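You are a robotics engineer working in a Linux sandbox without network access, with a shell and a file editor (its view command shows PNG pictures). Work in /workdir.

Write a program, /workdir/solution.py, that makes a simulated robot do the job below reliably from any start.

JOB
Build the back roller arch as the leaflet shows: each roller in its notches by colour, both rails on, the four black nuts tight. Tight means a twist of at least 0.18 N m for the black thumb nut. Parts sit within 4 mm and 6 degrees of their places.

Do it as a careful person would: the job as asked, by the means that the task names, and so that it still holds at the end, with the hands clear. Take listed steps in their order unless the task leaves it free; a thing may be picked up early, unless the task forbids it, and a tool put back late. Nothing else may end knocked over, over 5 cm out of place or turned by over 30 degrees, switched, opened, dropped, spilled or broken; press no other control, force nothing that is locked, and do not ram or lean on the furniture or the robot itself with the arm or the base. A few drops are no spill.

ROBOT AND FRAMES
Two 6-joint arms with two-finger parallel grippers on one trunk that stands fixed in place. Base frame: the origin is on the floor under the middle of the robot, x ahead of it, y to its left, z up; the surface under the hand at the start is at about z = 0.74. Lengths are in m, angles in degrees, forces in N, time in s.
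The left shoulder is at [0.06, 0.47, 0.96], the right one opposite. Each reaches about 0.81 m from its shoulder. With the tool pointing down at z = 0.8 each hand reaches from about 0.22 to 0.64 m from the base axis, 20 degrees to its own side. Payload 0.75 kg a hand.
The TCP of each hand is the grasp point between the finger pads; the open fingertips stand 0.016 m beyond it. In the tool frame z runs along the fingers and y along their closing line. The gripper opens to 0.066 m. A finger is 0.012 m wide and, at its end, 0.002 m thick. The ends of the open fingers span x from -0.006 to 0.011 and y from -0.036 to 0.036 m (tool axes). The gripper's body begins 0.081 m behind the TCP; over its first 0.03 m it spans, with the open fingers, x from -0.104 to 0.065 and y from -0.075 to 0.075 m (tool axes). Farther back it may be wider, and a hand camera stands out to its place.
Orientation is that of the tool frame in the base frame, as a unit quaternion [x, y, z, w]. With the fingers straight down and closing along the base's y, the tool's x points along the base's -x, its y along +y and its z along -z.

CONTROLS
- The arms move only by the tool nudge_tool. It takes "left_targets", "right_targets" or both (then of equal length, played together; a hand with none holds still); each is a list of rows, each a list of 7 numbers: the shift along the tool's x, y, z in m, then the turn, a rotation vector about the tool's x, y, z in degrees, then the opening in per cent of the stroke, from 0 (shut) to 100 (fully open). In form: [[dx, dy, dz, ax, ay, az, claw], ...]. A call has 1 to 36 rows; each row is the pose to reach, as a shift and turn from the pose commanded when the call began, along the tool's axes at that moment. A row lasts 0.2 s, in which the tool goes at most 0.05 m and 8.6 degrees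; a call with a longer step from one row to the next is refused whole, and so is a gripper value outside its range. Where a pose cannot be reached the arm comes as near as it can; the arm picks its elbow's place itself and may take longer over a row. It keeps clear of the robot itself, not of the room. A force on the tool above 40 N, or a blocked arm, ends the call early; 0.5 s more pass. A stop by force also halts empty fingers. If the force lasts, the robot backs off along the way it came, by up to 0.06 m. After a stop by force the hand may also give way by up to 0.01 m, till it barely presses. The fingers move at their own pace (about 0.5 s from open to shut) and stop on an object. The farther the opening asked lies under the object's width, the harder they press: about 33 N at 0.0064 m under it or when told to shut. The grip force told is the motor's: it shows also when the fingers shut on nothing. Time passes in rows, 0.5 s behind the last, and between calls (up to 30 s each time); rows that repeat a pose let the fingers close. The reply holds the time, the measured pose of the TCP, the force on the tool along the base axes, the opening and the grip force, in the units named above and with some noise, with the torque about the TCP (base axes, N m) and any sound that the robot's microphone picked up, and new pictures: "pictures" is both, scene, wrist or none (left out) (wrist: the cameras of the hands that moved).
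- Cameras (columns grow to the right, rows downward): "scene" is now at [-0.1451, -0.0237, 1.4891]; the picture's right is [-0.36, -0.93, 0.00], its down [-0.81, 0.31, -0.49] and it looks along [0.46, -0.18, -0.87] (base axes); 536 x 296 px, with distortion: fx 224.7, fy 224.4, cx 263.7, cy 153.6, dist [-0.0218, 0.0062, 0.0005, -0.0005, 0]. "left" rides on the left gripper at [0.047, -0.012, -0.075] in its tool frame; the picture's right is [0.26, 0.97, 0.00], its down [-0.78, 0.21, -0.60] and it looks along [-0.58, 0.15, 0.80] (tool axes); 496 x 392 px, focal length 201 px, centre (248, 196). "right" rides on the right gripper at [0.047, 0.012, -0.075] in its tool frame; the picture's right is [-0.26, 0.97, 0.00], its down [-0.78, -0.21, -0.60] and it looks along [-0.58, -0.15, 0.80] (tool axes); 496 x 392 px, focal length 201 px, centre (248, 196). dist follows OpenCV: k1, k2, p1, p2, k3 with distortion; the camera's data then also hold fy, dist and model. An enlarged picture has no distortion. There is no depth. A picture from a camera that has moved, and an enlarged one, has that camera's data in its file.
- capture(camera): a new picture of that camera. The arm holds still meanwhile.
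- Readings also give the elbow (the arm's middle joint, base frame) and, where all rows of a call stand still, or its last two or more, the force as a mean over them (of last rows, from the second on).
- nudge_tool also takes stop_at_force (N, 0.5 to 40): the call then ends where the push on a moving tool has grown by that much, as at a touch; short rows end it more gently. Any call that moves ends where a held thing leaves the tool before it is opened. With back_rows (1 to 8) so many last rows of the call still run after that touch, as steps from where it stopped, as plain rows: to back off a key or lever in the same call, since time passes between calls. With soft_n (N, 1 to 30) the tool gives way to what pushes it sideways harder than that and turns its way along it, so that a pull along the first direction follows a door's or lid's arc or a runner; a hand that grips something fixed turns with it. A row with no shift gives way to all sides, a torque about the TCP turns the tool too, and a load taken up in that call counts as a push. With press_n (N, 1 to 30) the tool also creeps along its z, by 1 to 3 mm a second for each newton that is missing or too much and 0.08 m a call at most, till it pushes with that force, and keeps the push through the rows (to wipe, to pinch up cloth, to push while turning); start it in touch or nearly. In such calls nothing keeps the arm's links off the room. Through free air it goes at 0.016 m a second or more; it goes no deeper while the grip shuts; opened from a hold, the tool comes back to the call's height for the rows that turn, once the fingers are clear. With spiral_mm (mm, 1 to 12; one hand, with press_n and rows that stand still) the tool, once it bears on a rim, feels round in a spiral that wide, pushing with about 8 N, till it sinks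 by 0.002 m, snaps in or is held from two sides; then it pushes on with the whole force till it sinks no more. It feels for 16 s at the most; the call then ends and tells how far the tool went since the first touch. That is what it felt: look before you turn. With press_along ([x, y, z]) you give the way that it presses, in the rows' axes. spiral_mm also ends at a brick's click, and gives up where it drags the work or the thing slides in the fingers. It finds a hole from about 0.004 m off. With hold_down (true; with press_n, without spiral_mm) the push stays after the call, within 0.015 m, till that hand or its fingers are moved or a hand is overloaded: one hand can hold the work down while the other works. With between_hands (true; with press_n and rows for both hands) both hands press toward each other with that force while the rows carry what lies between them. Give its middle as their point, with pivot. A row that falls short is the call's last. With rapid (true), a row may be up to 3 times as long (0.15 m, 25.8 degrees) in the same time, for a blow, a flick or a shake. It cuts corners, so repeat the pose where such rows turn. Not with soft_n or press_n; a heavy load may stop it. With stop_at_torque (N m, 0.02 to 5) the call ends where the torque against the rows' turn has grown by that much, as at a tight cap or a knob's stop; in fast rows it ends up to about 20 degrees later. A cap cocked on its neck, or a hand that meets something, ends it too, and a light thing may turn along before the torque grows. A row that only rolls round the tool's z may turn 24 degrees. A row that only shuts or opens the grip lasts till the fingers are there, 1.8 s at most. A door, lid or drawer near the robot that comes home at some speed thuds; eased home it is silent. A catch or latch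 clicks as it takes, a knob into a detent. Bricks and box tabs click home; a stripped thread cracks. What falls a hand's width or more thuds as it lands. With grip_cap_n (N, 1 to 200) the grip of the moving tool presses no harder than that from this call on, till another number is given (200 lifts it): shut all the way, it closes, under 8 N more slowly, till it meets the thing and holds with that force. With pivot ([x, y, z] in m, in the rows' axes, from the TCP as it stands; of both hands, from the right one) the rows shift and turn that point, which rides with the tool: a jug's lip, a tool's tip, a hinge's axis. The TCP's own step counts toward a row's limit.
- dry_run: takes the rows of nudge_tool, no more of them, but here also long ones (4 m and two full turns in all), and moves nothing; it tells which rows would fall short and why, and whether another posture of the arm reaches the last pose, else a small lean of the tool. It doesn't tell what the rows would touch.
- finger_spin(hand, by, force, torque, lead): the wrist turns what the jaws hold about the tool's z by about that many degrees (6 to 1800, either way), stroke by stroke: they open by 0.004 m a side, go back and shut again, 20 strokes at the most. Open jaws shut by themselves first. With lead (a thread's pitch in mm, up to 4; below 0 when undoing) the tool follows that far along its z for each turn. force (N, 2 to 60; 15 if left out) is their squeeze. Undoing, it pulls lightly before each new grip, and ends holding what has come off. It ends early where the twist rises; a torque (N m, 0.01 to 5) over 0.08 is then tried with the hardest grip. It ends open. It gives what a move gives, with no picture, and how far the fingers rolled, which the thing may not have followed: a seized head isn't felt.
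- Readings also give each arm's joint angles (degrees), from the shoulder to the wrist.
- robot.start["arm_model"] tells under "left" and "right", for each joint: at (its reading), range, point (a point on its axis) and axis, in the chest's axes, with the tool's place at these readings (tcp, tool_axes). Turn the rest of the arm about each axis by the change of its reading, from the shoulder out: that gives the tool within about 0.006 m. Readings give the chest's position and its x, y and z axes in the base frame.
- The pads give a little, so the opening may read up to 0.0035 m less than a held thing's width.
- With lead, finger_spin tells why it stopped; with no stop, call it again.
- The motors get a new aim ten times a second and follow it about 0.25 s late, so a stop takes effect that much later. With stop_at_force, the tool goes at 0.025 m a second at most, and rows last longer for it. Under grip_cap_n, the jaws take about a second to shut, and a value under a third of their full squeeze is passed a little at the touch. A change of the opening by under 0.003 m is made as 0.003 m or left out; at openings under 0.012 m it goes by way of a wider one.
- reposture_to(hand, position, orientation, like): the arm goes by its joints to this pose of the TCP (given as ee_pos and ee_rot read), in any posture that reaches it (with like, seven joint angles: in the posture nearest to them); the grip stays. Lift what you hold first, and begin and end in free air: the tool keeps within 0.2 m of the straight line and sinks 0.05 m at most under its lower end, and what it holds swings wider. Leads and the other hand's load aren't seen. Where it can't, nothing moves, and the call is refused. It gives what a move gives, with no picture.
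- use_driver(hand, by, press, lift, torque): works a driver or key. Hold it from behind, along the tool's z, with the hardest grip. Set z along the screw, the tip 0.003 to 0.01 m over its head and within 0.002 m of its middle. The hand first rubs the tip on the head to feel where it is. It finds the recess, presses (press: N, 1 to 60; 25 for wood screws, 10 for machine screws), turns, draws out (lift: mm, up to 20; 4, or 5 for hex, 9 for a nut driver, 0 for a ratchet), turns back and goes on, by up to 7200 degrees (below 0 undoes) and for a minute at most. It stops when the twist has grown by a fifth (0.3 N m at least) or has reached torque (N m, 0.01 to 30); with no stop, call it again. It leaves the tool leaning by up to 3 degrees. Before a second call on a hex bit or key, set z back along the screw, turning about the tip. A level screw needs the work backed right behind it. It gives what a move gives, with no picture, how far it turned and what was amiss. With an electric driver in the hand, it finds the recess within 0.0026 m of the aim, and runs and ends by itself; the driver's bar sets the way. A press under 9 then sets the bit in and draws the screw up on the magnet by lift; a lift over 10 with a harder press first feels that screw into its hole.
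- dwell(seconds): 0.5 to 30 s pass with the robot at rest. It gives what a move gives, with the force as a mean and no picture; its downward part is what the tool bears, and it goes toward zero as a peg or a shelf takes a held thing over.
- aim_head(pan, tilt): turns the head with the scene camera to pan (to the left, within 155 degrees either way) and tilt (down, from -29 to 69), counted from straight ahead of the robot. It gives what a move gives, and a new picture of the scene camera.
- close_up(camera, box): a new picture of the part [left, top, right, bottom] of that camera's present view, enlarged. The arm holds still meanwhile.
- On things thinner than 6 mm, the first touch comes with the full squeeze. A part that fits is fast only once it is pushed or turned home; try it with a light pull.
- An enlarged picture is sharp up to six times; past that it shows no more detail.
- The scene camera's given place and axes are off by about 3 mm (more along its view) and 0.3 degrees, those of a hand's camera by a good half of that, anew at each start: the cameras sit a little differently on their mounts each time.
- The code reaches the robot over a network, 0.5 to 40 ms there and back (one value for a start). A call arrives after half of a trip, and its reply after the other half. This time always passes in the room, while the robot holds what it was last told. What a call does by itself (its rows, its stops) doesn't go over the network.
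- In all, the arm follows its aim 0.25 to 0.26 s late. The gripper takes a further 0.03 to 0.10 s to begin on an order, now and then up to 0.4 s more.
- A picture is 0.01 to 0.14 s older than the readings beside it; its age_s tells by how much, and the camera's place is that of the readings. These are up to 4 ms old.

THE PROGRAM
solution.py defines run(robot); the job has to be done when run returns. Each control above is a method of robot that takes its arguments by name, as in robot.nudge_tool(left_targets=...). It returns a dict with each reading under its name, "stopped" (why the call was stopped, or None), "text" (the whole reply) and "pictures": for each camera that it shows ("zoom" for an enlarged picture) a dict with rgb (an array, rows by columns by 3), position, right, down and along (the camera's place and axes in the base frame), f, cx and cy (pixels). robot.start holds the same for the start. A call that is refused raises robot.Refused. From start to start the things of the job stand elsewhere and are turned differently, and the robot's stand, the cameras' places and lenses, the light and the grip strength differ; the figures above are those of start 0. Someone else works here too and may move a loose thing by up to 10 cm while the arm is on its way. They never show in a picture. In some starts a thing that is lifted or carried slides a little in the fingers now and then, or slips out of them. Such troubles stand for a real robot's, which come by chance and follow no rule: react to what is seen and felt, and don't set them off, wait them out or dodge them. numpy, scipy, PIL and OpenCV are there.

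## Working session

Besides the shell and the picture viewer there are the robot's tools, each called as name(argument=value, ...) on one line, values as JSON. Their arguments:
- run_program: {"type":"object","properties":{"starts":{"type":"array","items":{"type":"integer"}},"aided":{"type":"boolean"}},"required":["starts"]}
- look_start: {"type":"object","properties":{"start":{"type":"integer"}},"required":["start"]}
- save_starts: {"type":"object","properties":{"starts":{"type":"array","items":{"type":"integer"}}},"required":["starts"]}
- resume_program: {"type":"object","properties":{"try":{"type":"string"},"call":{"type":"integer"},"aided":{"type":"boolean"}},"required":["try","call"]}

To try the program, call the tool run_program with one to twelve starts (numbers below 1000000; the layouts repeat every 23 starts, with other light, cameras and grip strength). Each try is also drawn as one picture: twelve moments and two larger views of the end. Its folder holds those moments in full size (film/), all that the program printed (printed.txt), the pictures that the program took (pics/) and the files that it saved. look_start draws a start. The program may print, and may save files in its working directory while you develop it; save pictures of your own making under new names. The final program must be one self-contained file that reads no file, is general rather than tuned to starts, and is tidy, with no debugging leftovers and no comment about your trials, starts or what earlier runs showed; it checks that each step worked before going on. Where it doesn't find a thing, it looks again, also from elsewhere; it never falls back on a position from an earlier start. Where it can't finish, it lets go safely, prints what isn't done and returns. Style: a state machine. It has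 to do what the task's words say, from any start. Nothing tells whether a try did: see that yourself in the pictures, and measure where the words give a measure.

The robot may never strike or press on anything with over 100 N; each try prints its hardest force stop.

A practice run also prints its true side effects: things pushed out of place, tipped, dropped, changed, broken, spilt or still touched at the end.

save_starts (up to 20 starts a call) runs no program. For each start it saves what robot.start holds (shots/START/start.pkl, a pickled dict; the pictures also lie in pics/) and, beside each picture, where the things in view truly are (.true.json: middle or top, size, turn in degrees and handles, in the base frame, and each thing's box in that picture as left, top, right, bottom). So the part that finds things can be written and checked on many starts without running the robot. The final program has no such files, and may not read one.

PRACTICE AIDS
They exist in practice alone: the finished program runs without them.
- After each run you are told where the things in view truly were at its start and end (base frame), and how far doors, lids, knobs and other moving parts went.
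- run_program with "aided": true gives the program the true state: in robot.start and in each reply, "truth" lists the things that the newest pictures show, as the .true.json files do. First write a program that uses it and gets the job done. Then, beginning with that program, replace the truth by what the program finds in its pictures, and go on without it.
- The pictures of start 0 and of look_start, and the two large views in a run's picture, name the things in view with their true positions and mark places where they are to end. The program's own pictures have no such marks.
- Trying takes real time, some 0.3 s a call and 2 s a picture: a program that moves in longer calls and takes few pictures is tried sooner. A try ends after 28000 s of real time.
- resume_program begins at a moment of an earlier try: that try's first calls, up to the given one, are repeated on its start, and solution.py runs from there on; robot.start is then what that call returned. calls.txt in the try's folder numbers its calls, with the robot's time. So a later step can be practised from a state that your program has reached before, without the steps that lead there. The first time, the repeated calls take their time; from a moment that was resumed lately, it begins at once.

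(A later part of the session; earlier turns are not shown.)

```bash
cd /workdir/dev; cat rp.py; cat devlog.py; cat mock.py; cat res.py; cat x_res.py; cat ed.py
```

```text
"""rp.py module runs : replays the rail tracking on recorded pictures"""
import sys,importlib,glob,os,re
sys.path.insert(0,'/tmp')
S=importlib.import_module(sys.argv[1]);globals().update({k:v for k,v in vars(S).items() if not k.startswith('__')})
import pickle
from lg import load,notes
P=sys.stdout.write
S.dbg=S.say=lambda *a:None
class Lg: n=0;t=0;notes=[]
S.LOG=Lg
def dec(r):
    for p in r['pictures'].values():
        if p['rgb'].ndim<3: p['rgb']=cv2.imdecode(p['rgb'],cv2.IMREAD_COLOR)
    return r
class End(Exception): pass
class R:
    class Refused(Exception): pass
    def __init__(s,L,i): s.L,s.i,s.start=L,i,L[0][2]
    def __getattr__(s,name):
        def f(**kw):
            if name=='reposture_to' and s.L[s.i+1][0]!=name: return {}
            if name=='nudge_tool':
                claw=lambda k:[(key,v[0][6]) for key,v in k.items() if key.endswith('_targets')]
                j=s.i+1
                while s.L[j][0] in(name,'reposture_to'):
                    if s.L[j][0]==name and claw(s.L[j][1])==claw(kw): s.i=j;return s.L[j][2]
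                    if claw(kw)[0][1]!=0 and s.L[j][0]==name and claw(s.L[j][1])[0][1]==0: break
                    j+=1
                while 'left_ee_pos' not in s.L[s.i][2] and 0: pass
                return dict(stopped=None,text='')
            if s.L[s.i+1][0] in('nudge_tool','reposture_to'):
                while s.L[s.i+1][0] in('nudge_tool','reposture_to'): s.i+=1
                for a in s.bench.arms.values(): a.read(s.L[s.i][2])
            s.i+=1
            if s.L[s.i][0]!=name: raise End(f'mismatch {s.i}')
            return dec(s.L[s.i][2])
        return f
class U(pickle.Unpickler):
    def find_class(s,m,n): return getattr(S,n) if hasattr(S,n) and not m.startswith(('numpy','collections','builtins')) else super().find_class(m,n)
    def persistent_load(s,k): return s.robot if k=='robot' else getattr(S,k[6:]) if k.startswith('class ') else S.SHAPES[k]
def stop(s,**k): raise End('watcher')
S.RailFit.watch_both=stop
IM=[];from lg import pic,mont
verbose=len(sys.argv)>3
for pat in sys.argv[2].split(','):
  for run in sorted(glob.glob(f'/workdir/runs/{pat}*')):
    lines=open(run+'/dbg.txt').read().split('\n')
    starts=[int(l[1:].split()[0]) for l in lines if re.search(r'plan (far|near) rail',l)]
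    L=None;import gc;gc.collect();L=pickle.load(open(run+'/log.pkl','rb'));dec(L[0][2]);J={n[1]:n[2] for n in notes(run) if n[0]=='job'}
    for c in starts:
        if c not in J: continue
        RANDOM.bit_generator.state=np.random.default_rng(c).bit_generator.state;r=R(L,c);u=U(io.BytesIO(zlib.decompress(J[c])));u.robot=r;job=Job.__new__(Job);job.__dict__=u.load();b=r.__dict__['bench']=job.bench
        for p in b.parts: p.__dict__.setdefault('searched',[])
        sk=RailFit(b)
        try: sk.work(job.open_seats())
        except End as e:
            if 'watcher' not in str(e): P(f'{os.path.basename(run)} {c} {e}\n');continue
        except Exception as e: P(f'{os.path.basename(run)} {c} trouble {e}\n');continue
        i=r.i+1;xs=[];wq=[];oq=[];cq=[];ms=[];qs=[];side=sk.arm.side
        while i<len(L):
            name,kw,rep=L[i]
            if name in('nudge_tool','reposture_to'):
                for a in b.arms.values(): a.read(rep)
                if not sk.holds() or rep['stopped'] or rep[side+'_finger_force']<5: break
                i+=1;continue
            if name!='capture' or L[i+1][0]!='capture': break
            r.i=i-1
            try:
                views=b.look(sk.arm,sk.watcher)
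                if L[r.i+1][0]=='close_up': views.append(b.hand_view(sk.watcher,sk.far_stud()));near=views[2]
                else:
                    p=L[r.i][2]['pictures'][sk.watcher.side];cc=views[1].project(apply(inv(views[1].camera.pose),sk.far_stud())).astype(int)
                    x,y=np.clip(cc-(83,65),0,(496-166,392-130))
                    near=View(dict(p,rgb=p['rgb'][y:y+130,x:x+166],cx=p['cx']-x,cy=p['cy']-y),views[1].camera,views[1].hand)
                V=os.environ.get('V')
                if V=='F' or V=='G' and len(xs)<2: sk.follow_held(views[:2])
                sk.follow_held([near,views[0]] if V else views)
                wq.append(b.fit(views[1],sk.part).quality);oq.append(b.fit(views[0],sk.part).quality)
            except Trouble as e: P(f'   {r.i} trouble {e}\n')
            except (End,KeyError) as e: break
            i=r.i+1
            xs.append((inv(PINCH)@sk.part.mean@sk.grip.tool@PINCH)[:3,3]*1000);ms.append(sk.hole_misses().ravel()*1000);qs.append([x[3] for x in Lg.notes if x[0]=='track'][-1])
            if len(views)>2:
                sn=b.belief.snapshot();cq.append(b.fit(views[2],sk.part).quality)
            if verbose: P(f'{r.i} {qs[-1]:.2f} {xs[-1].round(1)} {ms[-1].round(1)}\n')
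            if verbose and r.i in eval(sys.argv[3]):
                for v in views[1:]:
                    f=b.fit(v,sk.part);f.choose_edges(inv(v.camera.pose)@sk.part.pose);px,_,_,_,sh=f.project(inv(v.camera.pose)@sk.part.pose)
                    im=np.clip((pic(L,v.n)['rgb']/255.)**.7*300,0,255).astype(np.uint8)
                    if v is views[1]:
                        c=v.project(apply(inv(v.camera.pose),sk.far_stud())).astype(int)-(83,40);im=cv2.resize(im[c[1]:c[1]+130,c[0]:c[0]+165],None,fx=3,fy=3,interpolation=cv2.INTER_CUBIC);px=(px-c)*3
                    for q in px[sh]-.5: cv2.circle(im,(int(q[0]*16),int(q[1]*16)),10,(0,255,0),-1,cv2.LINE_AA,4)
                    IM.append(im)
                    P(f'      {[(x[1],round(float(x[3]),2),x[4]) for x in Lg.notes if x[0]=="fit" and x[2]=="rail"]}\n')
            Lg.notes.clear()
        if len(xs)>1: P(f'{os.path.basename(run)} {c} n {len(xs)} jump {np.abs(np.diff(xs,axis=0)).max():.1f} qmin {min(qs):.2f} close {np.mean(cq):.2f} {min(cq):.2f} bad {sum(q<.55 for q in cq)} whole {np.mean(wq):.2f} own {np.mean(oq):.2f} last {ms[-1].round(1)}\n')
        sys.stdout.flush()
if IM: mont(IM,3,f'/workdir/v/{sys.argv[1]}.png',0.8)


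# ---------------------------------------------------------------- DEV ONLY
import pickle, time, traceback
np.set_printoptions(precision=2, suppress=True, linewidth=200)
class Log:
    def __init__(s,robot):
        s.robot=robot; s.start=robot.start; s.Refused=robot.Refused; s.log=[('start',{},s.strip(robot.start))]; s.n=0; s.notes=[]; s.last=robot.start; s.t=0
    def strip(s,r):
        r=dict(r); r['pictures']={c:{k:(v if k!='rgb' else cv2.imencode('.png',v)[1]) for k,v in p.items()} for c,p in (r.get('pictures') or {}).items()}; return r
    def __getattr__(s,name):
        def f(**kw):
            r=getattr(s.robot,name)(**kw);r['_pic']=s.n+1;[p.__setitem__('n',s.n+1) for p in (r.get('pictures') or {}).values()]; s.n+=1; s.last=r; s.t=r.get('t',s.t)
            if r.get('stopped'): dbg('   !! stopped',s.n,r['stopped'])
            s.log.append((name,kw,s.strip(r))); return r
        return f
    def save(s): pickle.dump(s.log,open('log.pkl','wb')); pickle.dump(s.notes,open('notes.pkl','wb'))
LOG=None
def say(*a): print(f'[{LOG.n} t{LOG.t:.0f}]',*[f'{x:.2f}' if isinstance(x,float) else x for x in a])
def truth(name,r=None): return [t for t in (r or LOG.last).get('truth',[]) if name in t['name']]
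def mmdeg(T): return twist(T)/[MM,MM,MM,DEG,DEG,DEG]
_obs=Bench.observe
def _observe(self,view,part):
    before=inv(view.camera.pose)@part.pose
    fit=_obs(self,view,part)
    if fit.count:
        px,_,_,_,sh=fit.project(fit.pose)
        LOG.notes.append(('fit',view.n,part.name,fit.quality,fit.count,px[sh].astype(np.float32),mmdeg(inv(before)@fit.pose),np.sqrt(np.diag(fit.cov))/[MM,MM,MM,DEG,DEG,DEG],fit.pose,fit.points[sh].astype(np.float32),fit.tint))
    return fit
Bench.observe=_observe
_vi=View.__init__
def _vinit(self,picture,*a):
    self.n=picture.get('n',0);_vi(self,picture,*a)
View.__init__=_vinit
_tr=Bench.track
def _track(self,views,part,*shifts):
    p0=part.pose;q=_tr(self,views,part,*shifts)
    LOG.notes.append(('track',views[-1].n,part.name,q,mmdeg(inv(p0)@part.pose),'held' if isinstance(part.parent,Arm) else 'seated' if part.parent else 'loose'))
    return q
Bench.track=_track
DBG=None
def dbg(*a):
    global DBG
    if DBG is None: DBG=open('dbg.txt','w')
    print(f'[{LOG.n} t{LOG.t:.0f}]',*[f'{x:.2f}' if isinstance(x,float) else str(x).replace('\n','') for x in a],file=DBG,flush=True)
say=dbg
def wrapm(cls,name,show):
    f=getattr(cls,name)
    def g(self,*a,**k):
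        r=f(self,*a,**k);dbg(cls.__name__+'.'+name,*show(self,r,*a));return r
    setattr(cls,name,g)
_print=print
def print(*a,**k):
    if 'file' not in k and LOG: dbg('PRINT',*a);_print(f'[{LOG.n}]',*a,**k)
    else: _print(*a,**k)
lastq=lambda n=2:np.array([x[3] for x in LOG.notes if x[0]=='track'][-n:])
wrapm(Bench,'look_from_head',lambda s,r:['missing',[p.name for p in s.parts if not p.found]])
wrapm(Bench,'look_from_above',lambda s,r,*a:[a,'missing',[p.name for p in s.parts if not p.found]])
wrapm(FrameShift,'best_place',lambda s,r:[mmdeg(s.frame.pose),None if r is None else mmdeg(r)])
wrapm(EndDraw,'work',lambda s,r:[s.arm.side,mmdeg(s.frame.pose),[round(s.wanted(a)*1000) for a in s.bench.arms.values()]])
wrapm(FrameShift,'work',lambda s,r:[mmdeg(s.frame.pose)])
wrapm(Skill,'sight',lambda s,r:[s.part.name,lastq()])
wrapm(Skill,'pick',lambda s,r,*a:[s.part.name,s.arm.side,s.arm.gap*1000,s.part.pose[:3,3]*1000])
wrapm(Skill,'follow_held',lambda s,r,*a:[lastq(),'in hand',(inv(PINCH)@s.part.mean@s.grip.tool@PINCH)[:3,3]*1000 if isinstance(s,RailFit) else (inv(PINCH)@s.part.mean)[:3,3]*1000,'d',[x for x in LOG.notes if x[0]=='track'][-1][4].round(1),
   'miss',(s.axle_misses() if isinstance(s,RollerFit) else s.hole_misses() if isinstance(s,RailFit) else s.miss() if isinstance(s,NutFit) else np.zeros(1)).ravel().round(4)*1000])
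def lean(t): return round(180-tilt_of(t)/DEG)
def wayinfo(s,w): return [w.seat.name,w.arm.side,'cost',float(w.cost),'grip',[g is w.grip for g in s.GRIPS].index(True),'lean',lean(w.part.pose@w.taking),lean(w.placing if not isinstance(w.placing,tuple) else w.placing[0]),round(w.placing[1]/DEG) if isinstance(w.placing,tuple) else '']
wrapm(Skill,'plan',lambda s,r,*a:wayinfo(s,r))
wrapm(NutFit,'regrip',lambda s,r,*a:[lastq(),s.miss()*1000,'off',mmdeg(inv(r)@s.arm.pose).round(1),s.arm.gap*1000,'frame',mmdeg(s.frame.pose)[[0,1,5]].round(1)])
_ls=Skill.leave_seated
def _leave(s):
    dbg('SEATED',s.seat.name,lastq(),mmdeg(inv(s.place)@s.part.pose).round(1));_ls(s)
Skill.leave_seated=_leave
def main(robot): Job(robot).run();print('t',LOG.t,'cpu',round(time.process_time()))
def run(robot):
    global LOG
    LOG=robot=Log(robot)
    try: main(robot)
    except Exception: traceback.print_exc(file=__import__('sys').stdout)
    finally: robot.save()
wrapm(Bench,'inspect',lambda s,r,p,pt:[p.name,pt[:3,3]*1000,p.found,mmdeg(p.pose).round(),'tilt',round(tilt_of(p.pose)/DEG)])
_finds=Bench.finds
def _f(s,view,part,count,tumbled,*g):
    if tumbled and hasattr(LOG,'log') and LOG.__class__.__name__=='Log':
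        st=dict(arms={k:(a.mean.copy(),a.q.copy(),a.gap,a.base.mean,a.camera.mean) for k,a in s.arms.items()},cov=s.belief.cov.astype(np.float64).copy(),head=s.head.mean,sc=s.scene_camera.mean,
                parts=[(p.found,p.pose,p.parent is s.frame) for p in s.parts],part=s.parts.index(part),cam=next((k for k,a in s.arms.items() if a.camera is view.camera),'scene'),n=view.n)
        LOG.notes.append(('state',view.n,st))
    r=_finds(s,view,part,count,tumbled,*g)
    if tumbled: dbg('finds',view.n,part.name,[(round(float(f.quality),2),(f.place[:3,3]*1000).round().astype(int).tolist(),round(tilt_of(f.place)/DEG)) for f in r[:4]])
    return r
Bench.finds=_f
import io,base64,zlib
SHAPES=dict(FRAME=FRAME,ROLLER=ROLLER,RAIL=RAIL,NUT=NUT)
def freeze(job):
    class P(pickle.Pickler):
        def persistent_id(s,o):
            if o is job.robot: return 'robot'
            if isinstance(o,Shape): return next(k for k,v in SHAPES.items() if v is o)
            if isinstance(o,type) and globals().get(o.__name__) is o and o.__name__ not in('Counter',): return 'class '+o.__name__
    f=io.BytesIO();d=dict(job.__dict__,skill=None);ov=job.bench.__dict__.pop('overview',None);P(f).dump(d);job.bench.overview=ov
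    return zlib.compress(f.getvalue())
def thaw(robot,blob):
    class U(pickle.Unpickler):
        def persistent_load(s,k): return robot if k=='robot' else globals()[k[6:]] if k.startswith('class ') else SHAPES[k]
    job=Job(robot) if 0 else Job.__new__(Job);job.__dict__=U(io.BytesIO(zlib.decompress(blob))).load()
    return job
_decide=Job.decide
def _dec(s):
    if isinstance(LOG,Log):
        try: LOG.notes.append(('job',LOG.n,freeze(s)))
        except Exception as e: dbg('freeze failed',e)
    return _decide(s)
Job.decide=_dec
_twist=NutFit.twist;SEEN=[]
def _tw(s):
    r=_twist(s);SEEN.append(r);return r
NutFit.twist=_tw
_tighten=NutFit.tighten
def _ti(s,*a):
    SEEN.clear();r=_tighten(s,*a);dbg('tighten',np.round(np.array(SEEN)*100).astype(int));return r
NutFit.tighten=_ti
_stroke=NutFit.stroke
def _st(s,*a):
    r=_stroke(s,*a)
    if r: dbg('resists',s.miss()*1000)
    return r
NutFit.stroke=_st
_lower=NutFit.lower
def _lo(s,o):
    r=_lower(s,o);dbg('NutFit.lower',o*1000,r);return r
NutFit.lower=_lo
"""kinematic mock: perfect vision and following; random joint offsets"""
import sys,traceback
from offplan import *
class Lg: n=0;t=0;notes=[('track',0,'',1.,np.zeros(6),'')]
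S.LOG=Lg
OUT=[];CUR={}
def dbg(*a):
    if a[0] in('Skill.plan',):
        nm=''.join(x[0] for x in a[1].split()[:-1])+a[1].split()[-1][:2]
        sk=type(CUR['job'].skill).__name__
        if 'Relay' in sk: OUT.append(f'RELAY:{nm}{a[2][0].upper()}{a[4]:.0f}({a[8]},{a[9]})')
        elif a[4]>(12 if 'near rail' in a[1] else 3.6) : OUT.append(f'{nm}{a[2][0].upper()}{a[4]:.0f}g{a[6]}({a[8]},{a[9]}{","+str(a[10]) if a[10] else ""})')
    elif a[0]=='EndDraw.work': OUT.append(f'D{a[1][0]}{a[2][0]:.0f}/{a[2][5]:.0f}')
    elif a[0]=='stroke' and a[4]<110: OUT.append(f'span{a[4]:.0f}')
S.dbg=S.say=dbg
def pr(*a,**k):
    if 'Trouble' in a[0]:
        tb=traceback.extract_tb(a[1].__traceback__);OUT.append('T['+'>'.join(f.name for f in tb if f.name not in('g','run','assemble','work'))+']')
    else: OUT.append(a[0][:40])
S.print=pr
def check(arm,path):
    b=arm.bench;worst=(1,'')
    for q in path:
        t=arm.pose_at(q)
        c=b.clearance(apply(t,GRIPPER_BODY))
        if c<worst[0]: worst=(c,'body')
        pts=apply(t,np.vstack([GRIPPER_BODY,fingers(round(arm.claw or arm.gap,3)).probes[::5]]))
        c=-b.intrusion(pts[len(GRIPPER_BODY):],getattr(CUR['job'].skill,'part',None))+.004
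        if c<worst[0]: worst=(c,'finger')
        for p in b.parts[1:]:
            if p.parent is arm: pts=np.vstack([pts,apply(t@p.mean,p.shape.corners)])
        o=b.other(arm);c=-Hand(OPEN,True).depths(apply(inv(o.pose),pts)).max()-.005
        if c<worst[0]: worst=(c,'other')
        near=(np.abs(pts[:,1]-CUR['yc'])<.2)
        if near.any():
            c=(CUR['lx']+(pts[near,2]-TABLE_Z)*.25-pts[near,0]).min()
< truncated lines 266-327 >
...xVXZRDwzofvpCzJUs37Sxs3hxkq+t9H95Wb56yUy4GeFaxMvm0mCXQv48cppNxHdYu0fKEnFvhTEO1k28+3AFK3217b1h3HsjKFiRkLb0ArxwuutamfQF+V7yaQxA3qDeWn8zdb6gG6Odqr5E1lQYWj7SW8l1fACzkPHlc5MUk5TX5WqRUa46eyxXp2/nrmgGLD2xvTkkdhDPzx/sfBNbD4zwfOwe2hgP9ztHaS5T2wNJfoPXavmqA6snUAQdCODBg6pBNTMmApT5kpjatPQA/rnsiglgWA3ca7XqOVucDD0QMXgwmNQJGXxJeCX+8Afu8eHhAMqEATg3RrZLj8QSqdw1+Ent4DTix6J1mcudVYDi6eV3B6Xag0m5RT29CDTyWnhKiYZoHn+ZleSd38Aggm+AWc3vFcT0NjyuVN3bVUtJwAgkCDqUUglbV3q06WXq32W+Gbs+Np/S1cCA98hWUtke32cqvtsGvC7ner9x+FzaC9ndar9wHH5DS6XxWYgcsaVNZvbCQBLQfP7OXqzEL/pZT26Z56wTglrH6kJjQEZiDj+eH5MF9MPvYLQFL+BlFe6EiR55XM2Xf0EOv4S1JlD7YfpD39UmKY45im3tfn15HhevaeKEuSsY68dCsqlewknnzYXe4FXbp7fFRk3oAO9yoWxvufhtOmAixtWgaAIS/HB344tcP6yMNqmT9fHiO5OrCsq/nAalK1a8VzyuB73l7gv30Y+A3isoyUUu7gJKVK47nfkcYXR/4W37H1xOXb7aLwCxmQYhGjhGQZ5j/uO7rGrhfYV+Ed5w9oE9eZ/hM1YdSZeciVRHg+0/Pv2g9p4ef2fxvd+wcG+w8CSyuOxZfGYtz+ku8QYblwPZJYOuVsXWD2Pod7Ds69j0Le6+Mvd/B5lnYeAfzO0tOiJZNfS+jw88f9JCrdl1erboR+PpstWHl5VYg29m9X7gpEvBx2PRxw6J7gNxVh6pNXG1wXhIpuNdTktH13vT0QasePXz06tG6aMHNFj+9evTo0sPHKF1G77T4oUWHWXhm6dLDzygeZukwC89oOS06/xQ/zNZjlD6j+Gk9/8OdyfhDjOKlBfdrOa38bOnQq0ePHrP8MFqPWTr/9JVA487sc3r4Z5unhY8WHKP46OGhBccsfWbx/N08sxe9+gm/3Bl9zig83fp/Mw4aXfxM5mnhowVHr5xZevTwMIqX0YtRurTgGK3HbJ5eOT36zNanddHDSwt+tvzMlj4tfIzWp4eHUfr/FJ7Z0qF30YSb8UO7Zhuf+u/y8U/Vny292eKb7f2fwkMPL62L2efM0mM0TwvfP8UHLXz06tN6TguOHj1m6TNKhxY+ZukyS49ReHr1/3DNxB+a+Lt+iN5zWndaeOjBMfqcUb4YvejVo/WcVp4e/V/hGKVLrx49fhjli1Z9RvH+3fyvF7N8zBY/s3QZxUcPnh4eevhowdGjz2g9eneaFx0/RA8f0/RmifffokcPD7PljNKnhYfZ/N/FQ698tnd6dBjlg9bFbD1G+ZhtPVp3Whez/MwWntH69OBmW87w9YsfooX3D/ijw/K7hTYlg/2TF2Xm9R9Eqk5vifV2Mwdf5e6t+0YORhJNfXoL1uqA/nid17kNhsiuIR+Y610BaAV29H29GAmu97j3AL7ng2gtN8uovW8Fdh+wPp9DMkE6InvS9C44gnrr8wL9bR7ADfdxQRmVN2Ald7Moh8s9cJXjmcvzki/AXaj6q7GmR3BGGbE8qfsWIDnkXPJOfBNC+eJwF20JRmzP8HLr3QlFnFvWDAsdXYiYrs4zsW1mRa6N5qdzRCuD5bvd5x3LNQVNn7xY+5gfBK9Ik6Q0SAagTw+UO/8BGWnnceKVyCEjQ6rNNizalkif/3uJnSUeSMij1iGn1d+Bxatjx+z4DRDN7Otdoy0nkDlLSoqUtqcgR7crW8wR3A8mxVlt0k4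wQUodt+ui7Z7IwOJ9E991liKe2cc7NdlDgBIQ0cHtt4dXxtt3rdD0gEX7Dh+OKSIAd2r8O3eku8OH3Zc4XylxBHpOrD1qJRiBSMS3fquDEkC1+M9waF4EuORF+bfSBggZFu4jylfrgmd0o4kWlk7IohJIc26CNJjY/57NbsAGlBF5OymbbgPeUMdnVz2JBYSFClN23jcBSkSiJ6p2BMCOewTmHJgbDXOvtvOSKjsK3DpY/E66bi9Q/eRaMSkyGTS8oa4DpIsgShlE3ee7Y5GIO8mX5KRDkSxBvfQhh3xw1dkrthqHskE4xPHt0NpTyKbaYxvPLPUCVz1Yjyf0rAdTQw75BJ3bCpaedHF3GA8B+bzvLf+yqIDe/qw/5LVHPhptUMyFx2NwO5+XjcAZh/Ve8Ag2AZf4DncsGhAEeUaKlKwkBeABQqizFvKC6XiANJ4zCkeXfwbzv90/DrMPXpLrBTzDX5f4WPXB2Pno2DnF2Hmh2Ll9zPKNxRvE4n5h8XewOBjYfnRsXyi2PwvbJ4GtV8bWDWLrd7Dv6PTo/8qnf+5+hbdbi8CS3p0P+EajkMFDOfMKDtkij5tKPU6PB4HkBWu2eZ0oQubKRKHaR28Cscubzd7d2wlaKZ3bo2eWhWzw13PKu+OFKNx4ZKpnH4WEGBtkHF7piLjEWdbYyJmAEOfrjxfaihH3MzsEl3R4IlLt6nNlFEwQeUHTXMUwW1BrkP1VynYBhCBISGblVkCMo+vXhqp2wJrKvo2b176CVRttee8qtcPHm4xk/Ocg8Ob423ULgRp4fBNnod3evUD67d3KbiLbQc0zKlzcTTuQy7feyhjk70Q6V0RZXFcURppreA6e+84DVu5dZhOITAJbF+y7Fu47B8wsjn7IdsYAsaaCCeNXgwU6QvekHIpBWXZVfNPtXYhxttnVwPFEMN1MJvLBxU3gkjvJifrxDsjSuqXHpDQMQLR1o+150jGwxTfhngSSAn7wPcplsycQwS3COS4jxyCb36v13w4PBkcU2OWLXEjI0vSk1oPWu2CpenVh774Q2NS1OLgh3QQ4KtTTs58zAp7r7C252M8OLpcmSbLkRsMLhR5YCl71AkVTZcxPJB5ErCW1wjna0sCBXvvaj+dEweqOZZpl6daIBLe82AG5bWCK3O4LroAbeGRLIlBfpops8H784buhAWKSURIhtiEDUDRwK/p8bB/8hlLVo1QZAkS8XAJZ8EQDe7YV9MV5ZMBJpjlstytOwIXKr8OFnfeBW4UMbZ3mHUYoRv1zC+wPggEquZKFsXgwuv2zec3mQ8jZ73vPgbuKkTEtgTC/l2GgS+8D2TtReQh8baQs39oZVDVsL3gsGowsrW3W5qAkggJp14FqmdNMx/9pSKo+2GT2EjCaMFe7s3kUaKnXEJ2DzEW4hJJPbZyjDnrcQu+vSgNh/ZJnr0XFdf+p7y2/8sEwv3Tw0MObEC3ubHnA+CKspbBt7pYHrXDwIUfTNd9vwdj56Ng5xdh5oQzy8fuDn3FOsXiDWNwvLP4OFgcD24+O7QvF9mdh+ySw9crYukFs/Q49+r8+x/yO0Ob45kyTMvDhevbssetE5Lx13LzBbyWgucMjAeWTEYiPsQQ/YfV1gPRivDs8Yi7odM7fhEteAhkUMK0Q1/gCmy/+vPftyoVI0caA80suPoEfdOiOZhEbAHTi1GZ4VB7JTlygaxY6DzmtfOVMztw5oOQdgOvNzQ+AQUcet7DvG7hb2Uw6b+4rOC9V83IdmytsqSVOmu8lCYvmgdfVg9fBz7XmL15TrAGELcy9zaGwBc7pSB0UWa0O6MdryNkIzgfbstus9Dg5EeNlbzyjEBHEFL4o0Pg5H1iRJfCiEr0BHxRccKrJIx8IHvgaGeNSA3DWSyWSV7TB29/eJLiUX4OvGkps76uQB8+/VDFcvGo+kuEm+P7VIWHwngEUJbdiEh4VHvyQM28YVuFqB3MPXweOTwT6V3yVAPt7Lno/KOQDc3MLBkMqBcEw7lp9zzg+5PW6RVIWTi+B0eSKLc51Akgv+4iB2wJ2+PhukrbXSS5YZkvMI/tFfRT2LLm03K4PlDPGkcND7C8oKZnDhbauHLDbQH/BulRu5K1DL0ExcimSea5Ud6eGIHguZrd1vEIUsGpnXPv+zTdhJ54+V/bFL4H7LstGELMR4LBnttV9vlbYKo2lrXlZK7x3Sx97StoPioMhhX3xiDjcE6FlvVP2LWWyb6v4l4ghyoLuJZFpWguAZ+q62cU/VsEsS81ijstyIvtSwuBJlmVIzRDSYabFCmoL52sevTIG2/lX/pCxoerFPdk+K1wdqajos6/OYUG81Wx1DVmXIpv1nHYhUt+AjonnulsqP8IXeUQFCINLQC8OqaIdcxSY3n+xWMrWwOecO6B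emanaoLcb4G+WzVNK3w/3m0o/W9lDAdZxm7W/iq+nBI1BL80Eb/2f3/9lIDNP9KG1JiAWKbNEw3UZ3FP14USSjT38UPe6bbgkGcbOR8fOKWYQ728XFl8Zi3OKxRvE4n5h8XewOBjYfnRsXyi2PwvbJ4GtV8bWDdKj/2s5Nt7B/M799rY59s8jQRW3PfeaZfDIxofjfQ2jxuB3zVbPl3cqYBaNK7w89fZI0DsF+P4hETDp8qqzKgneyP0Y3KUFvG5Ikr240YmzXojWyrCgp3vewzELrpQsGpNF8B818yTLwxDV8PevvJe6g6lsgnVs5WtANrNN9z1gY4RkIngpodICEVQLNy686Ar4lb+V/zLYDdslPOl2yGmB5+nf41m28SpAPNDS6LGjFC5M+5YY1R8K6NeJLD/N7QkObI4VYVkJgHMubFRGiwyQq/ZdxwNxMqD0Mn/rrK1aiHfo96Vja9lAiwLLJnVOfWSiZTw0+hGInBm59zrlG4RY+3wnvS3biqRuXrn41GVjkOtcbc43fkXwnNQPh+MLfBFFUzGrzfvxiIleyuKmtDNw8if9kp2Zn2EOoeoR1cYNYNyzfnD+STyYIXdMbg8RjwCh80lXTikippk1MlyULaA3VPSQ84Ak0E1Qet0F+sCPazLnTK6H4LLtx4yvlhvBqkO7Go7IbQTQ7dbASJouvHZjvPHB74GI0cueLEBnOwKwen9uV/NGVFu7zxyIfQjjjdQVA9El4PLF3+fKrlRFrki6Tmjo3wMuvX7hEVS+HDFaubPOukUY2To/RGnocjzcbbNFe+/7HcCP09pLMrfowGY7VxXfWrUTqCGuOiUStQOQf66er9K6De5w9DZSfpqM5BvWF2xXTAbxYhdSOTb7ITbxim6US7vA0PSl6RPSKeCXYxQpEWI4sjpNTay53AghJa+Iq3loCfbWpYtefYUDTUP47rPui0BSW7LtT/YFgkd19s4j6BsxPf/aJ9VbwBf7Athfc/vBkN8IMFbt8GOO20dYvFRjTXEiK/h+vee3FiFR+HiK5aa5buL/5/d/xaxer/5c5gF8R7Dok8qFbuDR+J3G0E2N8LdnaxuK1y5BEivOxIk13AWw89EZxPvbhcV1x+IrY3FOsXiDWNwvLP4OFgcD24+O7QvF9mdh+ySw9crM6gGbZ2HjHczvvPK5zn9wEz+kye1wZ8Gt08jFZc8/ClxvBO6fiePjPWEPQjEOQX0CqoiRZWTX5EdrsKMu94vmmnAwAe9UjXgbIw+WWhwhGnIiNwL5yQYngsAbURsbE7Q8QW7+WIOQNB9ExJv9ydg8a8T+7fMMlW4c+Fkn6VCCkCVotc8gotT0MDxYs/k8j9oozLVK1I//cS/MUwbeqBW/BGf644OvqHgDJ096nx/ijQG2XozVOLzJCzFMOlnBdcoYfHAimmhz3Qucs/tVd3cNF3JZPNVIr2k+eL9Ab4Xs7vfAvRS+nklAARk/9rE6QkUBTAoWOjMXJw8uvy6x9ke0M3KkVswxXMMOST12N7FA0B9Zn2j+rnuXBwgPfy8j/+iGV5RVcG+4yYuUPUg4ILMFj/TvAUjz4z2QZL5e/W61QGR0eOBpxAcHMKKod8cKb3kwbrAIbZi/HGyQ2Kag3LgRZodv9l/5bAXU+L8MrOBTApI7uTKvBhjANSfkQ5SXSAP7LJ2isnW2AFsMEkIvHsKDZXkP+GoifcCIZuLrVSkaoLN3XmBzOBciLowuJK4XQWztsl4Yr5AHQ88uuNB+1wiZyAzY+a5GD5QmIIviHumB6jpylRI1SYD9nZF7DvhgwGGfT44RTgtoUXNv8HrvCfTDdftJPvHwEql9W++NxgKXH809v/B6Ggh575nwZ48A1wUuP3PyiRd4TTVjzaeXoSCC0yQqFO5GohIUFNJkU0Bw7QtL5LEZci01qWbgEg5pkvbFbdxshNRWWoaCAnZIcs1g2mRlNMJOXJ/y8F4ArfMpaLZPFdfyM2XDrwHwiZFQr0Q33DKqXR93oh3m5Nt0y2LkC1xw+9LmCb/3evn3LQOsS4eYHg8wCUfr+Wzzf6BTuqBdrlr+ATzB25pzuKAKOGxmon05LR8+GdglW+UuCAbwcn979fAGQNja60IyHmc6/hh2ngQW1x2Lr4zFOcXiDWJxv7D4O1gcDGw/OrYvFNufhe2T+JUeHX4SsPc72DwLG+9gfkds07IeKSEBaEnuZdfkyJuAbl/dxyGeA/A9zVK2Tvtd8ILD57zr/BNgpXsJC1nkq+DnUlK+ivVpwNF5WtXkr6rAJfPyG8U+hTCwQ+7SmrUVMJ/CYLCR1UWAJ3H3ufnm2cDHFTdNS60OwkIp54XwzWT4fpS8slbhfT2OA5spxx5IA+1v36NSLIKA6pGU78KeX/Q4o1R2SA88prT0jiVWrlP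RI1YOW5JWXwSeLAiVbG1LhB9dsNf3LSqHfcW5v3z13gycF98ZYaQdCNt1Fns55rTpGfLy8HvlBwHLUtQkokJ84AF27cidp0LhAcqILuuVfQDnjtiPNod3As7Gup/YLl4AQEeodKtTEbxxnYrlqWfu8H3dDzxH1YyByo4a8hPefGB77z3ciEQ+UBosv67cmwK80vc233TnBGyi5br1zP5d8O6WzSvydxIBbxye3frkbr17QxHGu18VUOqP8TXzKu6nHFFEyYvwSXo7vtVafH0TQUlTM7LQaT9MYfm+9/sy/So4h5vCWcxZBu/bkCK0xsgP8CiKFiOr6wMXBY/2TLCHAgSXN0DKoXBY7eqaI/s6UwEp6dvQ160JcOINvnNfTkbCGX6R8haqdZQgBz/Ksk+XKaJGMfzKjqUUvtBzpv1cCEXj3ukfbA7X9FjtJWz8Ltyk7O7dM6TP0Qzr9nHJ7XaohRWtjwGs9VfhoCSh15NOCCwcMkf0acldIHzs1n1grB42XYraRPKmwh7u2n0vk7OBkLqxDED9ODCEArr7TpABw/n4HlcvBOhbG645GVXA9P4v+eOXykx4hOEVV9u8YhuWAXd0bg2J53LBdbz8SQdStACWiKOWEZzrKBe7d02S2NYzev7Cr/Rp8UHrOU1+mcz/gV5qP5di+9b3ei5v86pNVrMAy2C/PZr8byhu+KfbPx21g5/zs3u4xdyglHZtePapDaD3vv1X/hOwc2yw8ySwuO5YfGUszikWbxCL+4XF38HiYGD70bF9ob/sz/qVLi15WbD3ytj7HWyehY13ML+TLLera2p/2cF6pZmK5DCyB2luAD7AA08MJbuQ5Ug8nv7uoaHShkFe0WQr+URyLFmOwEngIrEH4N0DyQQ+giCOZReZMH832Zosh5uDY8exp5AJYmnrEhaULtv6/ccwZPdJJ6hWTgya7y4+aeRmi17IKwQfZJ6DPuuorEmTEEO/PTrw5QcV7lNk3aE2NVkI5SznbxPtgSZGY8/YutlCCzcoJJcoy6JvT/I7TeFb6SF42fXaOzqH0I5A07JwBrsT8YFhZHMSe6h/UBiZxOUR7usf5hsYSiZxhPr7euLJB8g4Fhyn+ZQA4R4k7hl5DYgBv4nLSmCfETnU1wtPJrH7472piNg93EPxZIIMYdkflSCwa1oFUVdPkUxlN4ZB3S9ujEyUiaBvnNe/bmYTRnN4lDszG9Mh+WUrtdqdC1HvL6wl8lVl0IHGntPbtx9GNJe/113fL4sW1ocI2z8VRoPX1Y7nBY2DUu9izKMFXoAlPgsnF2qWId2iaqONpgT0ANvdtRpiftDNu481fEJ3TYtOUCKsxnHiRKYFI80J+RNbcc6wqVJUcdwmzr4PevMtpos40geluvRtkPT4ClEKe9gjjmShsS+Dn8o8GYFyGs+PDfg/mdEsm497MNkYOpF05sC8Z09JnGFBxJBw/J9QYZuhsrhKctcbq6rjkLxz5vVPchToZx6dsZOnewCe6E6m1d7+TMu/N7WJwdYd2y1aoE06hyPv3xpAT42s3kpJ70PlRl7GCy46DcUkd1ASRt9BVexNdWLSTRD4biK+LvUG9KabBYKj96B+N0uOuz+VgjTN1885ptSPshn4vEo9/hoqd/5UZqZXgTLS1AiKBPVpnYvgxLHGxObuG/CXfaQwOpTFuW4YjQE0RsGNCJTeeqcrRiMcavV4XP3W7Qn0Ka3VMsgMgVCL9Tqpt4ah627PV+1q3wP5b/KQPFRyGzr6WtsDmtyG6hx00BTs3QuNu8u5cPwYRjWyEti25w4y1ke4qVy6bgsMigwkp5LYqfqPnLIrgXhe+uZRErsX0d3nL9rO3cW8o2dHjaiqu5QqsXcDREypa0CbfKDzOTb5C/s0ocy563aZO5mgeu++rHnzaPm0tcM9CFazM3QEYV/LBNUHbHTR3pUurIxmrM00PGXuDJWP71Ntn3Me6vjSndN9bRX0EBEmTVLh6l7rRU3Wb4FW/Fh66h57D2pxWrh2oaUzSribLW9XtwUVLT0U9Y0K1y3CdVG5ljGfQlA0n7azOG4pfadB0CRxEH19CGFkwhqC/1/5irLi3A23tmRAHC6WB+2vGEOc8IKS4lAb6NOSlqcLFp1Hm3csinhfboRqHLD0P8UbBfnM8Q+80hWF2PsvdLD+vB28lvOKLa7KEFwx3OHEezAevOPxQfVW7jZEc+Hqp6Gi/iAg/nQuziUMrb/v0XsqJBU6Kt6iOHrN5XdfsRSnMi0PQZ+2teefxSVwt96A0Llnpa3BfvTgcGS9xR0WfUlilNyBE+XQsr4Rb4k3Y1ACf8zqQ7Gnpq1NMDaGsncrsvJurCaY0HYPMQvOGfduT/7NBDP5UzP8WcyuufBdWfHj3Y4WVLdwft1g4wAauFK1Z3V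MHypUt3G9sMQZSOejyb3IN+8ggbQnn3Uzm9DvFTpDdzNuoJHJ0p39PzKgYdKerDwLBzT7jUJ+7ZJ+9GuJ65ljZ15DT130a8VPM+wXIqf1q4LT+tleCE5/xfTK4cXdsNMwuuH5/g1ki0Z0DeHcrhS+I5Cg73LLFMpdqDIRWprE34h6zn3m3mk+DEHusccPil2AOCNtHjqnd6MCoR6dghwn0Y35cECHUDmk+r70o96bYVRW1E7Vi3+UsTbukUrw/N1sXrRbxEi8y9thtQnk+64OthcyG6BP7pVsIYdNUY2H2s3zstV/yz+OF+cteLgS+tn/M2dn0Lcta0e7Oh2gmjOJ6775vULx3LKGg3dfQEMtRXdccDUo29BbT2q/R62HcrLCcqxR2ZwF7edGrSBlMe1RspYY9MnIfsML1kkEr2Ym9vbuC7TJeJnEBBXP2LyP8njRr0z1fy2cHtb/ZyXLS5+eWy+pvmfoQlh+S7Q9+rQprKNDKxS6qai4KLUiELU4IsahftMe6p73uuUdFc4sevv2gU+B6Gjc7skuWyL0UNaxR1I1FB1bKYATYQ+Ckl0vvX9IhbuJ20N5MRbPoCyEomlh9HCGvwhj6U4MY1yY+uCIeh2oAvJqMN15e2AYVVCFm0zq3CHenPW1jl+eQltOV/c1DwxDvftS34yDFdDeZ2OPLvs4o/lCiX53NxRC/SwKz98VOUB8z8KKa5s8oKUqhNdfqMJYniLNe3npFVOGMcSZzAx62AOpgwrqOM+bOHMPJbgHT903WBuYrSdbUQcdQf5B4UQqYGRQkNcUYFB4oBeZMI/EGerp7u9OpI4NCYtIrB6q5LTUGZnZSHN2kM3NzTf9oF7TCY6FSnrdnDnklGmShKCAPxsE/a6pi/e4fuTG1EI3ihJBrYphlJOrxH4hrxvakb5f9lFVH1SrKl6tXTEM+XwSsiujwtl3e63bSbJALa/Vkhd8yYe4Bo+P5rHaQqJ7Kj/mnHRBXYck5oxTNZUrmHVW8iVjmiLNdY/cFulO9CKnkTiJeH/36FDqIJjEQfANDJsa9s+2FfROKYTKi2PTyIUrVeWU88IfT08su6R3eHqoh6BYef9POCOlooGv5Rf0ZnjL+g0eKx/7CZcQtb1Qad1RRps0ZboZmODMZ/7P6ki8HnhfH7w0McjfH08kExpInNYWpqbrrclWhCYSx/RDMuEOoYPQ+VfSbWU9vM2tsAba05Lk9/DqMPpkZYPMEttUaHTsZVb2sodQWYq0e2D1MNQoosS/gQpnqnPzMspthXY9UnrqwJEAbROWjuHp0Ee/mFZGS3unQg2O85/7UaXjmFzGGnRkgDHpetIIT3EshGezN1Ll+VVnPlPJvo3LUTpHJEAeTjadGuzNCCByJP3sjotQ3FMtp7NEArqQfO/2IBXuTcE8G5e929ARXqHjJR/soAt2vfGTh7sRYzXONse926Cze07IfKTCrYltKLhZW8SckcxxtpiR5oXh3f1/txHh3ZRx2KcKGbDNGond2zRUa6CvqW2keqptxGI8pPdW50Mf62M2Oa58BF3d8wBUQYYhgVBc7WnlGojN89V4tQoRXV9w8mB8HgIJk3VksztVIaKY2rrG3nzIWCwjN2N8GDp1yfRG6on/mG1odaCBOD9K2IHD0F93oHyaHcgye+ne8JCzzNnGFuf4ewfyd/fc9qtxOKZLGbBO0e3gVWyRtdAWmaDvJeXDaLGtx/61l45DaaUiLKc7H0GmnK2dHlSf51Tvwf88rBaKvQI9OLcmBGXPYs1TjaiD0s7ePlIsKwz5iLEeEpqTB7V59e4EJ4Yh1ZGv118m/9etkzvj3uhY5x92b444N1rubdo6hGH6dhG7bLrc8E0NpHCePRC9NIymVrGWNRocg7ofx2rvzHsIoaWPxyWrhiFlaIdY1+saSLem5MCjJ9tQY9do1mDr85CJ0Y7hnalrUeIdbeeR8GOQg61qZS7VLuY3fJbZnPqv20X+qcWeQ4EXZ/23w9J5MhjgKWbOLm4477/yaH5sc1hY6FtmFx+LQrl2LdTfbfNRhWoZt5qTZcft9kOr3FPf60l0QW6UHvvky8PQUWujrnlUOO0zH1JIDR4o+GAd4hxdjXrbFSxJYZNBG0/1sN/dsR9ajBuXL/k+DM0/ojpyMfe/bpnHM/6MjmVYWGhZxm02/swb5/+X/sxvEUOmkYGvT4SLXoca31Un9hcOox5bi5cU6RRBE8XJ8/ajXdDS2BXPysuGof4ljtKcC65DUueuqMSu3oHGFQctWLr/NPo5wKDgsPgGyHvI5CFbQhHU3RieKvJ1GDJ5bhCinfkfM41MTGfplCqJ2tk/zEMN0LjGgODzmsshJfKRgnSetWiUiVhen58B9DZddmkXFU7Xxl3nunw01EpxenKPrQxyaTH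ocT65HBU/YNBbIh+Ncq/4iJ+CM2IDl0uSycyZxh9HxEzDTnT39Z8ao7FbG2w0/TlCI069nKJvmlVBIkrFn4dR/QhRxyuE02hDlNjuq5PeKFdcpO/JwmdQzEbNu2t9TkMXB8F5+VQ4XFD1xwb9YKjFeGHLsYsN6I0Qlc+XdxJQ1del3RmuQZBoLYvuK6pMNhFsPTyXGZyF/Hu9ZoZMsB6tXuP2eoUqV2kpStOfmSXzWZQzaRoiLuqnafw8p/pHg58X9TbVXfAMdZdMopo0dZqLLtffdwTN9Edt+5KS3Cf80VUdbo+KCM8g/buxDdsH/KG8940uTlS4E+Iii7blpaLVa8Rj8h/eg4oufB/vP+mPKu1/xdVfmIo+G2rAUeGg82M6wnDFf8wmn6wInELvh9GM2K/6FpVlUFchsMc/IwISVVezhzqeQUMBDRFyF8pQt4O43KHRYVRa+dO9TKFEKGZDZNxb5zbI9fqOq1U7oiBLgtaLeo8E6JvgYfwhqhhdOflvXcuYm+BG4eKw3sIWGB421VnYzDfbkhn3YVEqFUtUqdIoTXzmEbtUBq0TJF5da+sIHW08HthIlabB6VJAQEUZqlGrEKNAhYtbn6ZJAn2ht0crRaCMNkhLudrggpYLFN65+PnKYAJEWH128weqNKSwLeubGJXm7xulZO1mZeLQAOokMx84JPgcykrZekODLRTC9/cA79KeQW9yy+SPCT5HbUO9hNKocI80rvu89LCErsl1GWv0tKL1l55sl3APgWDfZu6ecHc0z6zDaYAqRl66edfRUuaMEodLxvpJ+kw/yfjZTxgzyXdZ04K9VB65eZLGMqmyfE0Ri9rc7Q7puFqNTe5/Br2eQKz2U2VpW64kcoAKZ3FFtWXNUUWIxBWnUvOoFT266VG/zIQLtHfjwFr8JRvUUOfE16lX27bK/IafGJXl75uk56evscjoqebOKqNkiw4Ecgpc0ssaMFH+sfTWb+VPf8I9yM62ifM4r7dlxndBGDxW/gkbI9+ON0FjjzHnu5Jx6X/LJu3PBIz5rx6CDuDO9zVNDkOsho796fO3QFdrfMwb/B5DB2QGGusnh9E9vYMH5asOQTe+ftIYbfaAwEgdLcfvbdDdHcWn1+/ygEpUzCvfDG9BzU1FtL5ShSlYnOQa+p/rJns7DG1dLetR7gc3j3+JGIbw5wbV+FrWQT/Ura8QJh5De60ktg5GDKPi1ryKhlQ4Rf9TVS6Vgeh8zZI7CXat6CvN59+emQagRiMflAXe2aLxwc+fjky9uXz7dJ0xk90kHZf1t0ySf3LkRSyVR5t4qeTPVFk8KqolWmtV0RzjUyuL+Z9Ast838r6nyoIY2NrEU+FWL5ZauLvJDe2EWXDmTq2onEJju+SgG+qvqxLgMlcCJWmlJE+9Pht98lS9ajbdBE+1Crs7MSB02hZaBHVCNCEynMROwLt7kQlFJN5QT3wg3vXn903CBUI9gUKaOzPynP7ETugnfPXjpQrvJz2VqE8lG6gJnsQxNRSahvFzmCoNnC5lp7r8mcKEqULyVFI0lVTNVAqmto0ZxBRaqH9H9+c4OEPD3H3w00j+nzUANnj33xtdHUlo6ju4NM2BNJUR6qO/fheKKfVXNX/7+brjV+X/tXF+h7NhYnpAYvcMCg0jG2OlJPYpBZKn1UbiCCP64r2mPot6BQXiyam/98BflDF/+iMfbW34PZ5q3bNXxS+fmv4dVfj1U5n8TRF+z39rLi+oSarfy6mU2uBpNwnB6SZBa9Y7ax3ozczjZ90ceJiYx/+JDqh96H8pgFZ/mGkC/5b0s24Bf1P6Ga/BaAv46RT+9H3UrDVQ9fP92mw14M/E+7U/04D0HzRAxwv8K+LPugH8TfEJ/Qxbn8vbnSj9c/7+v6aJs5adFq/Yr+ifU15acHOYmPJOy477afNARm3OHYj/LwlNo95shOaaEdqBma7OO2Xs6e4+Mwf9XwO5Wcte/HOeQEd2mgbfz8Q84U8au/m0+GnT4qfRtDnfdDuf7uv/guw0O/r/H7JPt/f/lt1ptvm/KfvM6JeR/s4/09//W8b/txTwi/Hx1IlEKFXwmYnGwynBBqaSD1PJ5FTCxUpN5k8lS6aSlVOJ2lSiN5VsmEosWacmE9Q/BV//cCJ1OkGa5zn1n+gZ5hs0tf527rqg8MAw/NQqi1jyrqnVE3MDfEO9fcOmFiNQ9c8Rus3X359sTuIKxYd5UAfW04sUuAOow3XX6eE4jos6UyH4ek9VYCNxeBHdI6m/WMOV/wdJsupt'
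def main(robot):
    robot.n=471*0
    robot.start=dict(robot.start,pictures={c:dict(p,rgb=np.zeros(p['rgb'],np.uint8)) for c,p in {'scene': {'f': 218.7, 'cx': 263.7, 'cy': 153.6, 'rgb': (296, 536, 3)}, 'right': {'f': 200.9, 'cx': 248.0, 'cy': 196.0, 'rgb': (392, 496, 3)}, 'left': {'f': 200.9, 'cx': 248.0, 'cy': 196.0, 'rgb': (392, 496, 3)}}.items()})
    robot.log[0]=('start',{},robot.strip(robot.start))
    job=thaw(robot,base64.b64decode(BLOB));job.setbacks=0
    for a in job.bench.arms.values(): a.aim_known=False;a.__dict__.setdefault("drag",np.zeros(6))
    tweak(job)
    job.survey0,job.survey=job.survey,lambda:(job.__dict__.pop('survey'),job.decide)[1]
    job.run();print('t',LOG.t,'cpu',round(time.process_time()))
def tweak(job): pass
def tweak(job):
    for p in job.bench.parts: p.searched=[];p.hints=[]
def sub(f,*pairs):
    s=open(f).read()
    for a,b in zip(pairs[::2],pairs[1::2]):
        assert s.count(a)==1,(f,s.count(a),a)
        s=s.replace(a,b)
    open(f,'w').write(s)
def between(f,a,b,new):
    s=open(f).read();assert s.count(a)==1,(f,s.count(a),a);i=s.index(a);j=s.index(b,i+1) if b else len(s)
    open(f,'w').write(s[:i]+new+s[j:])
```

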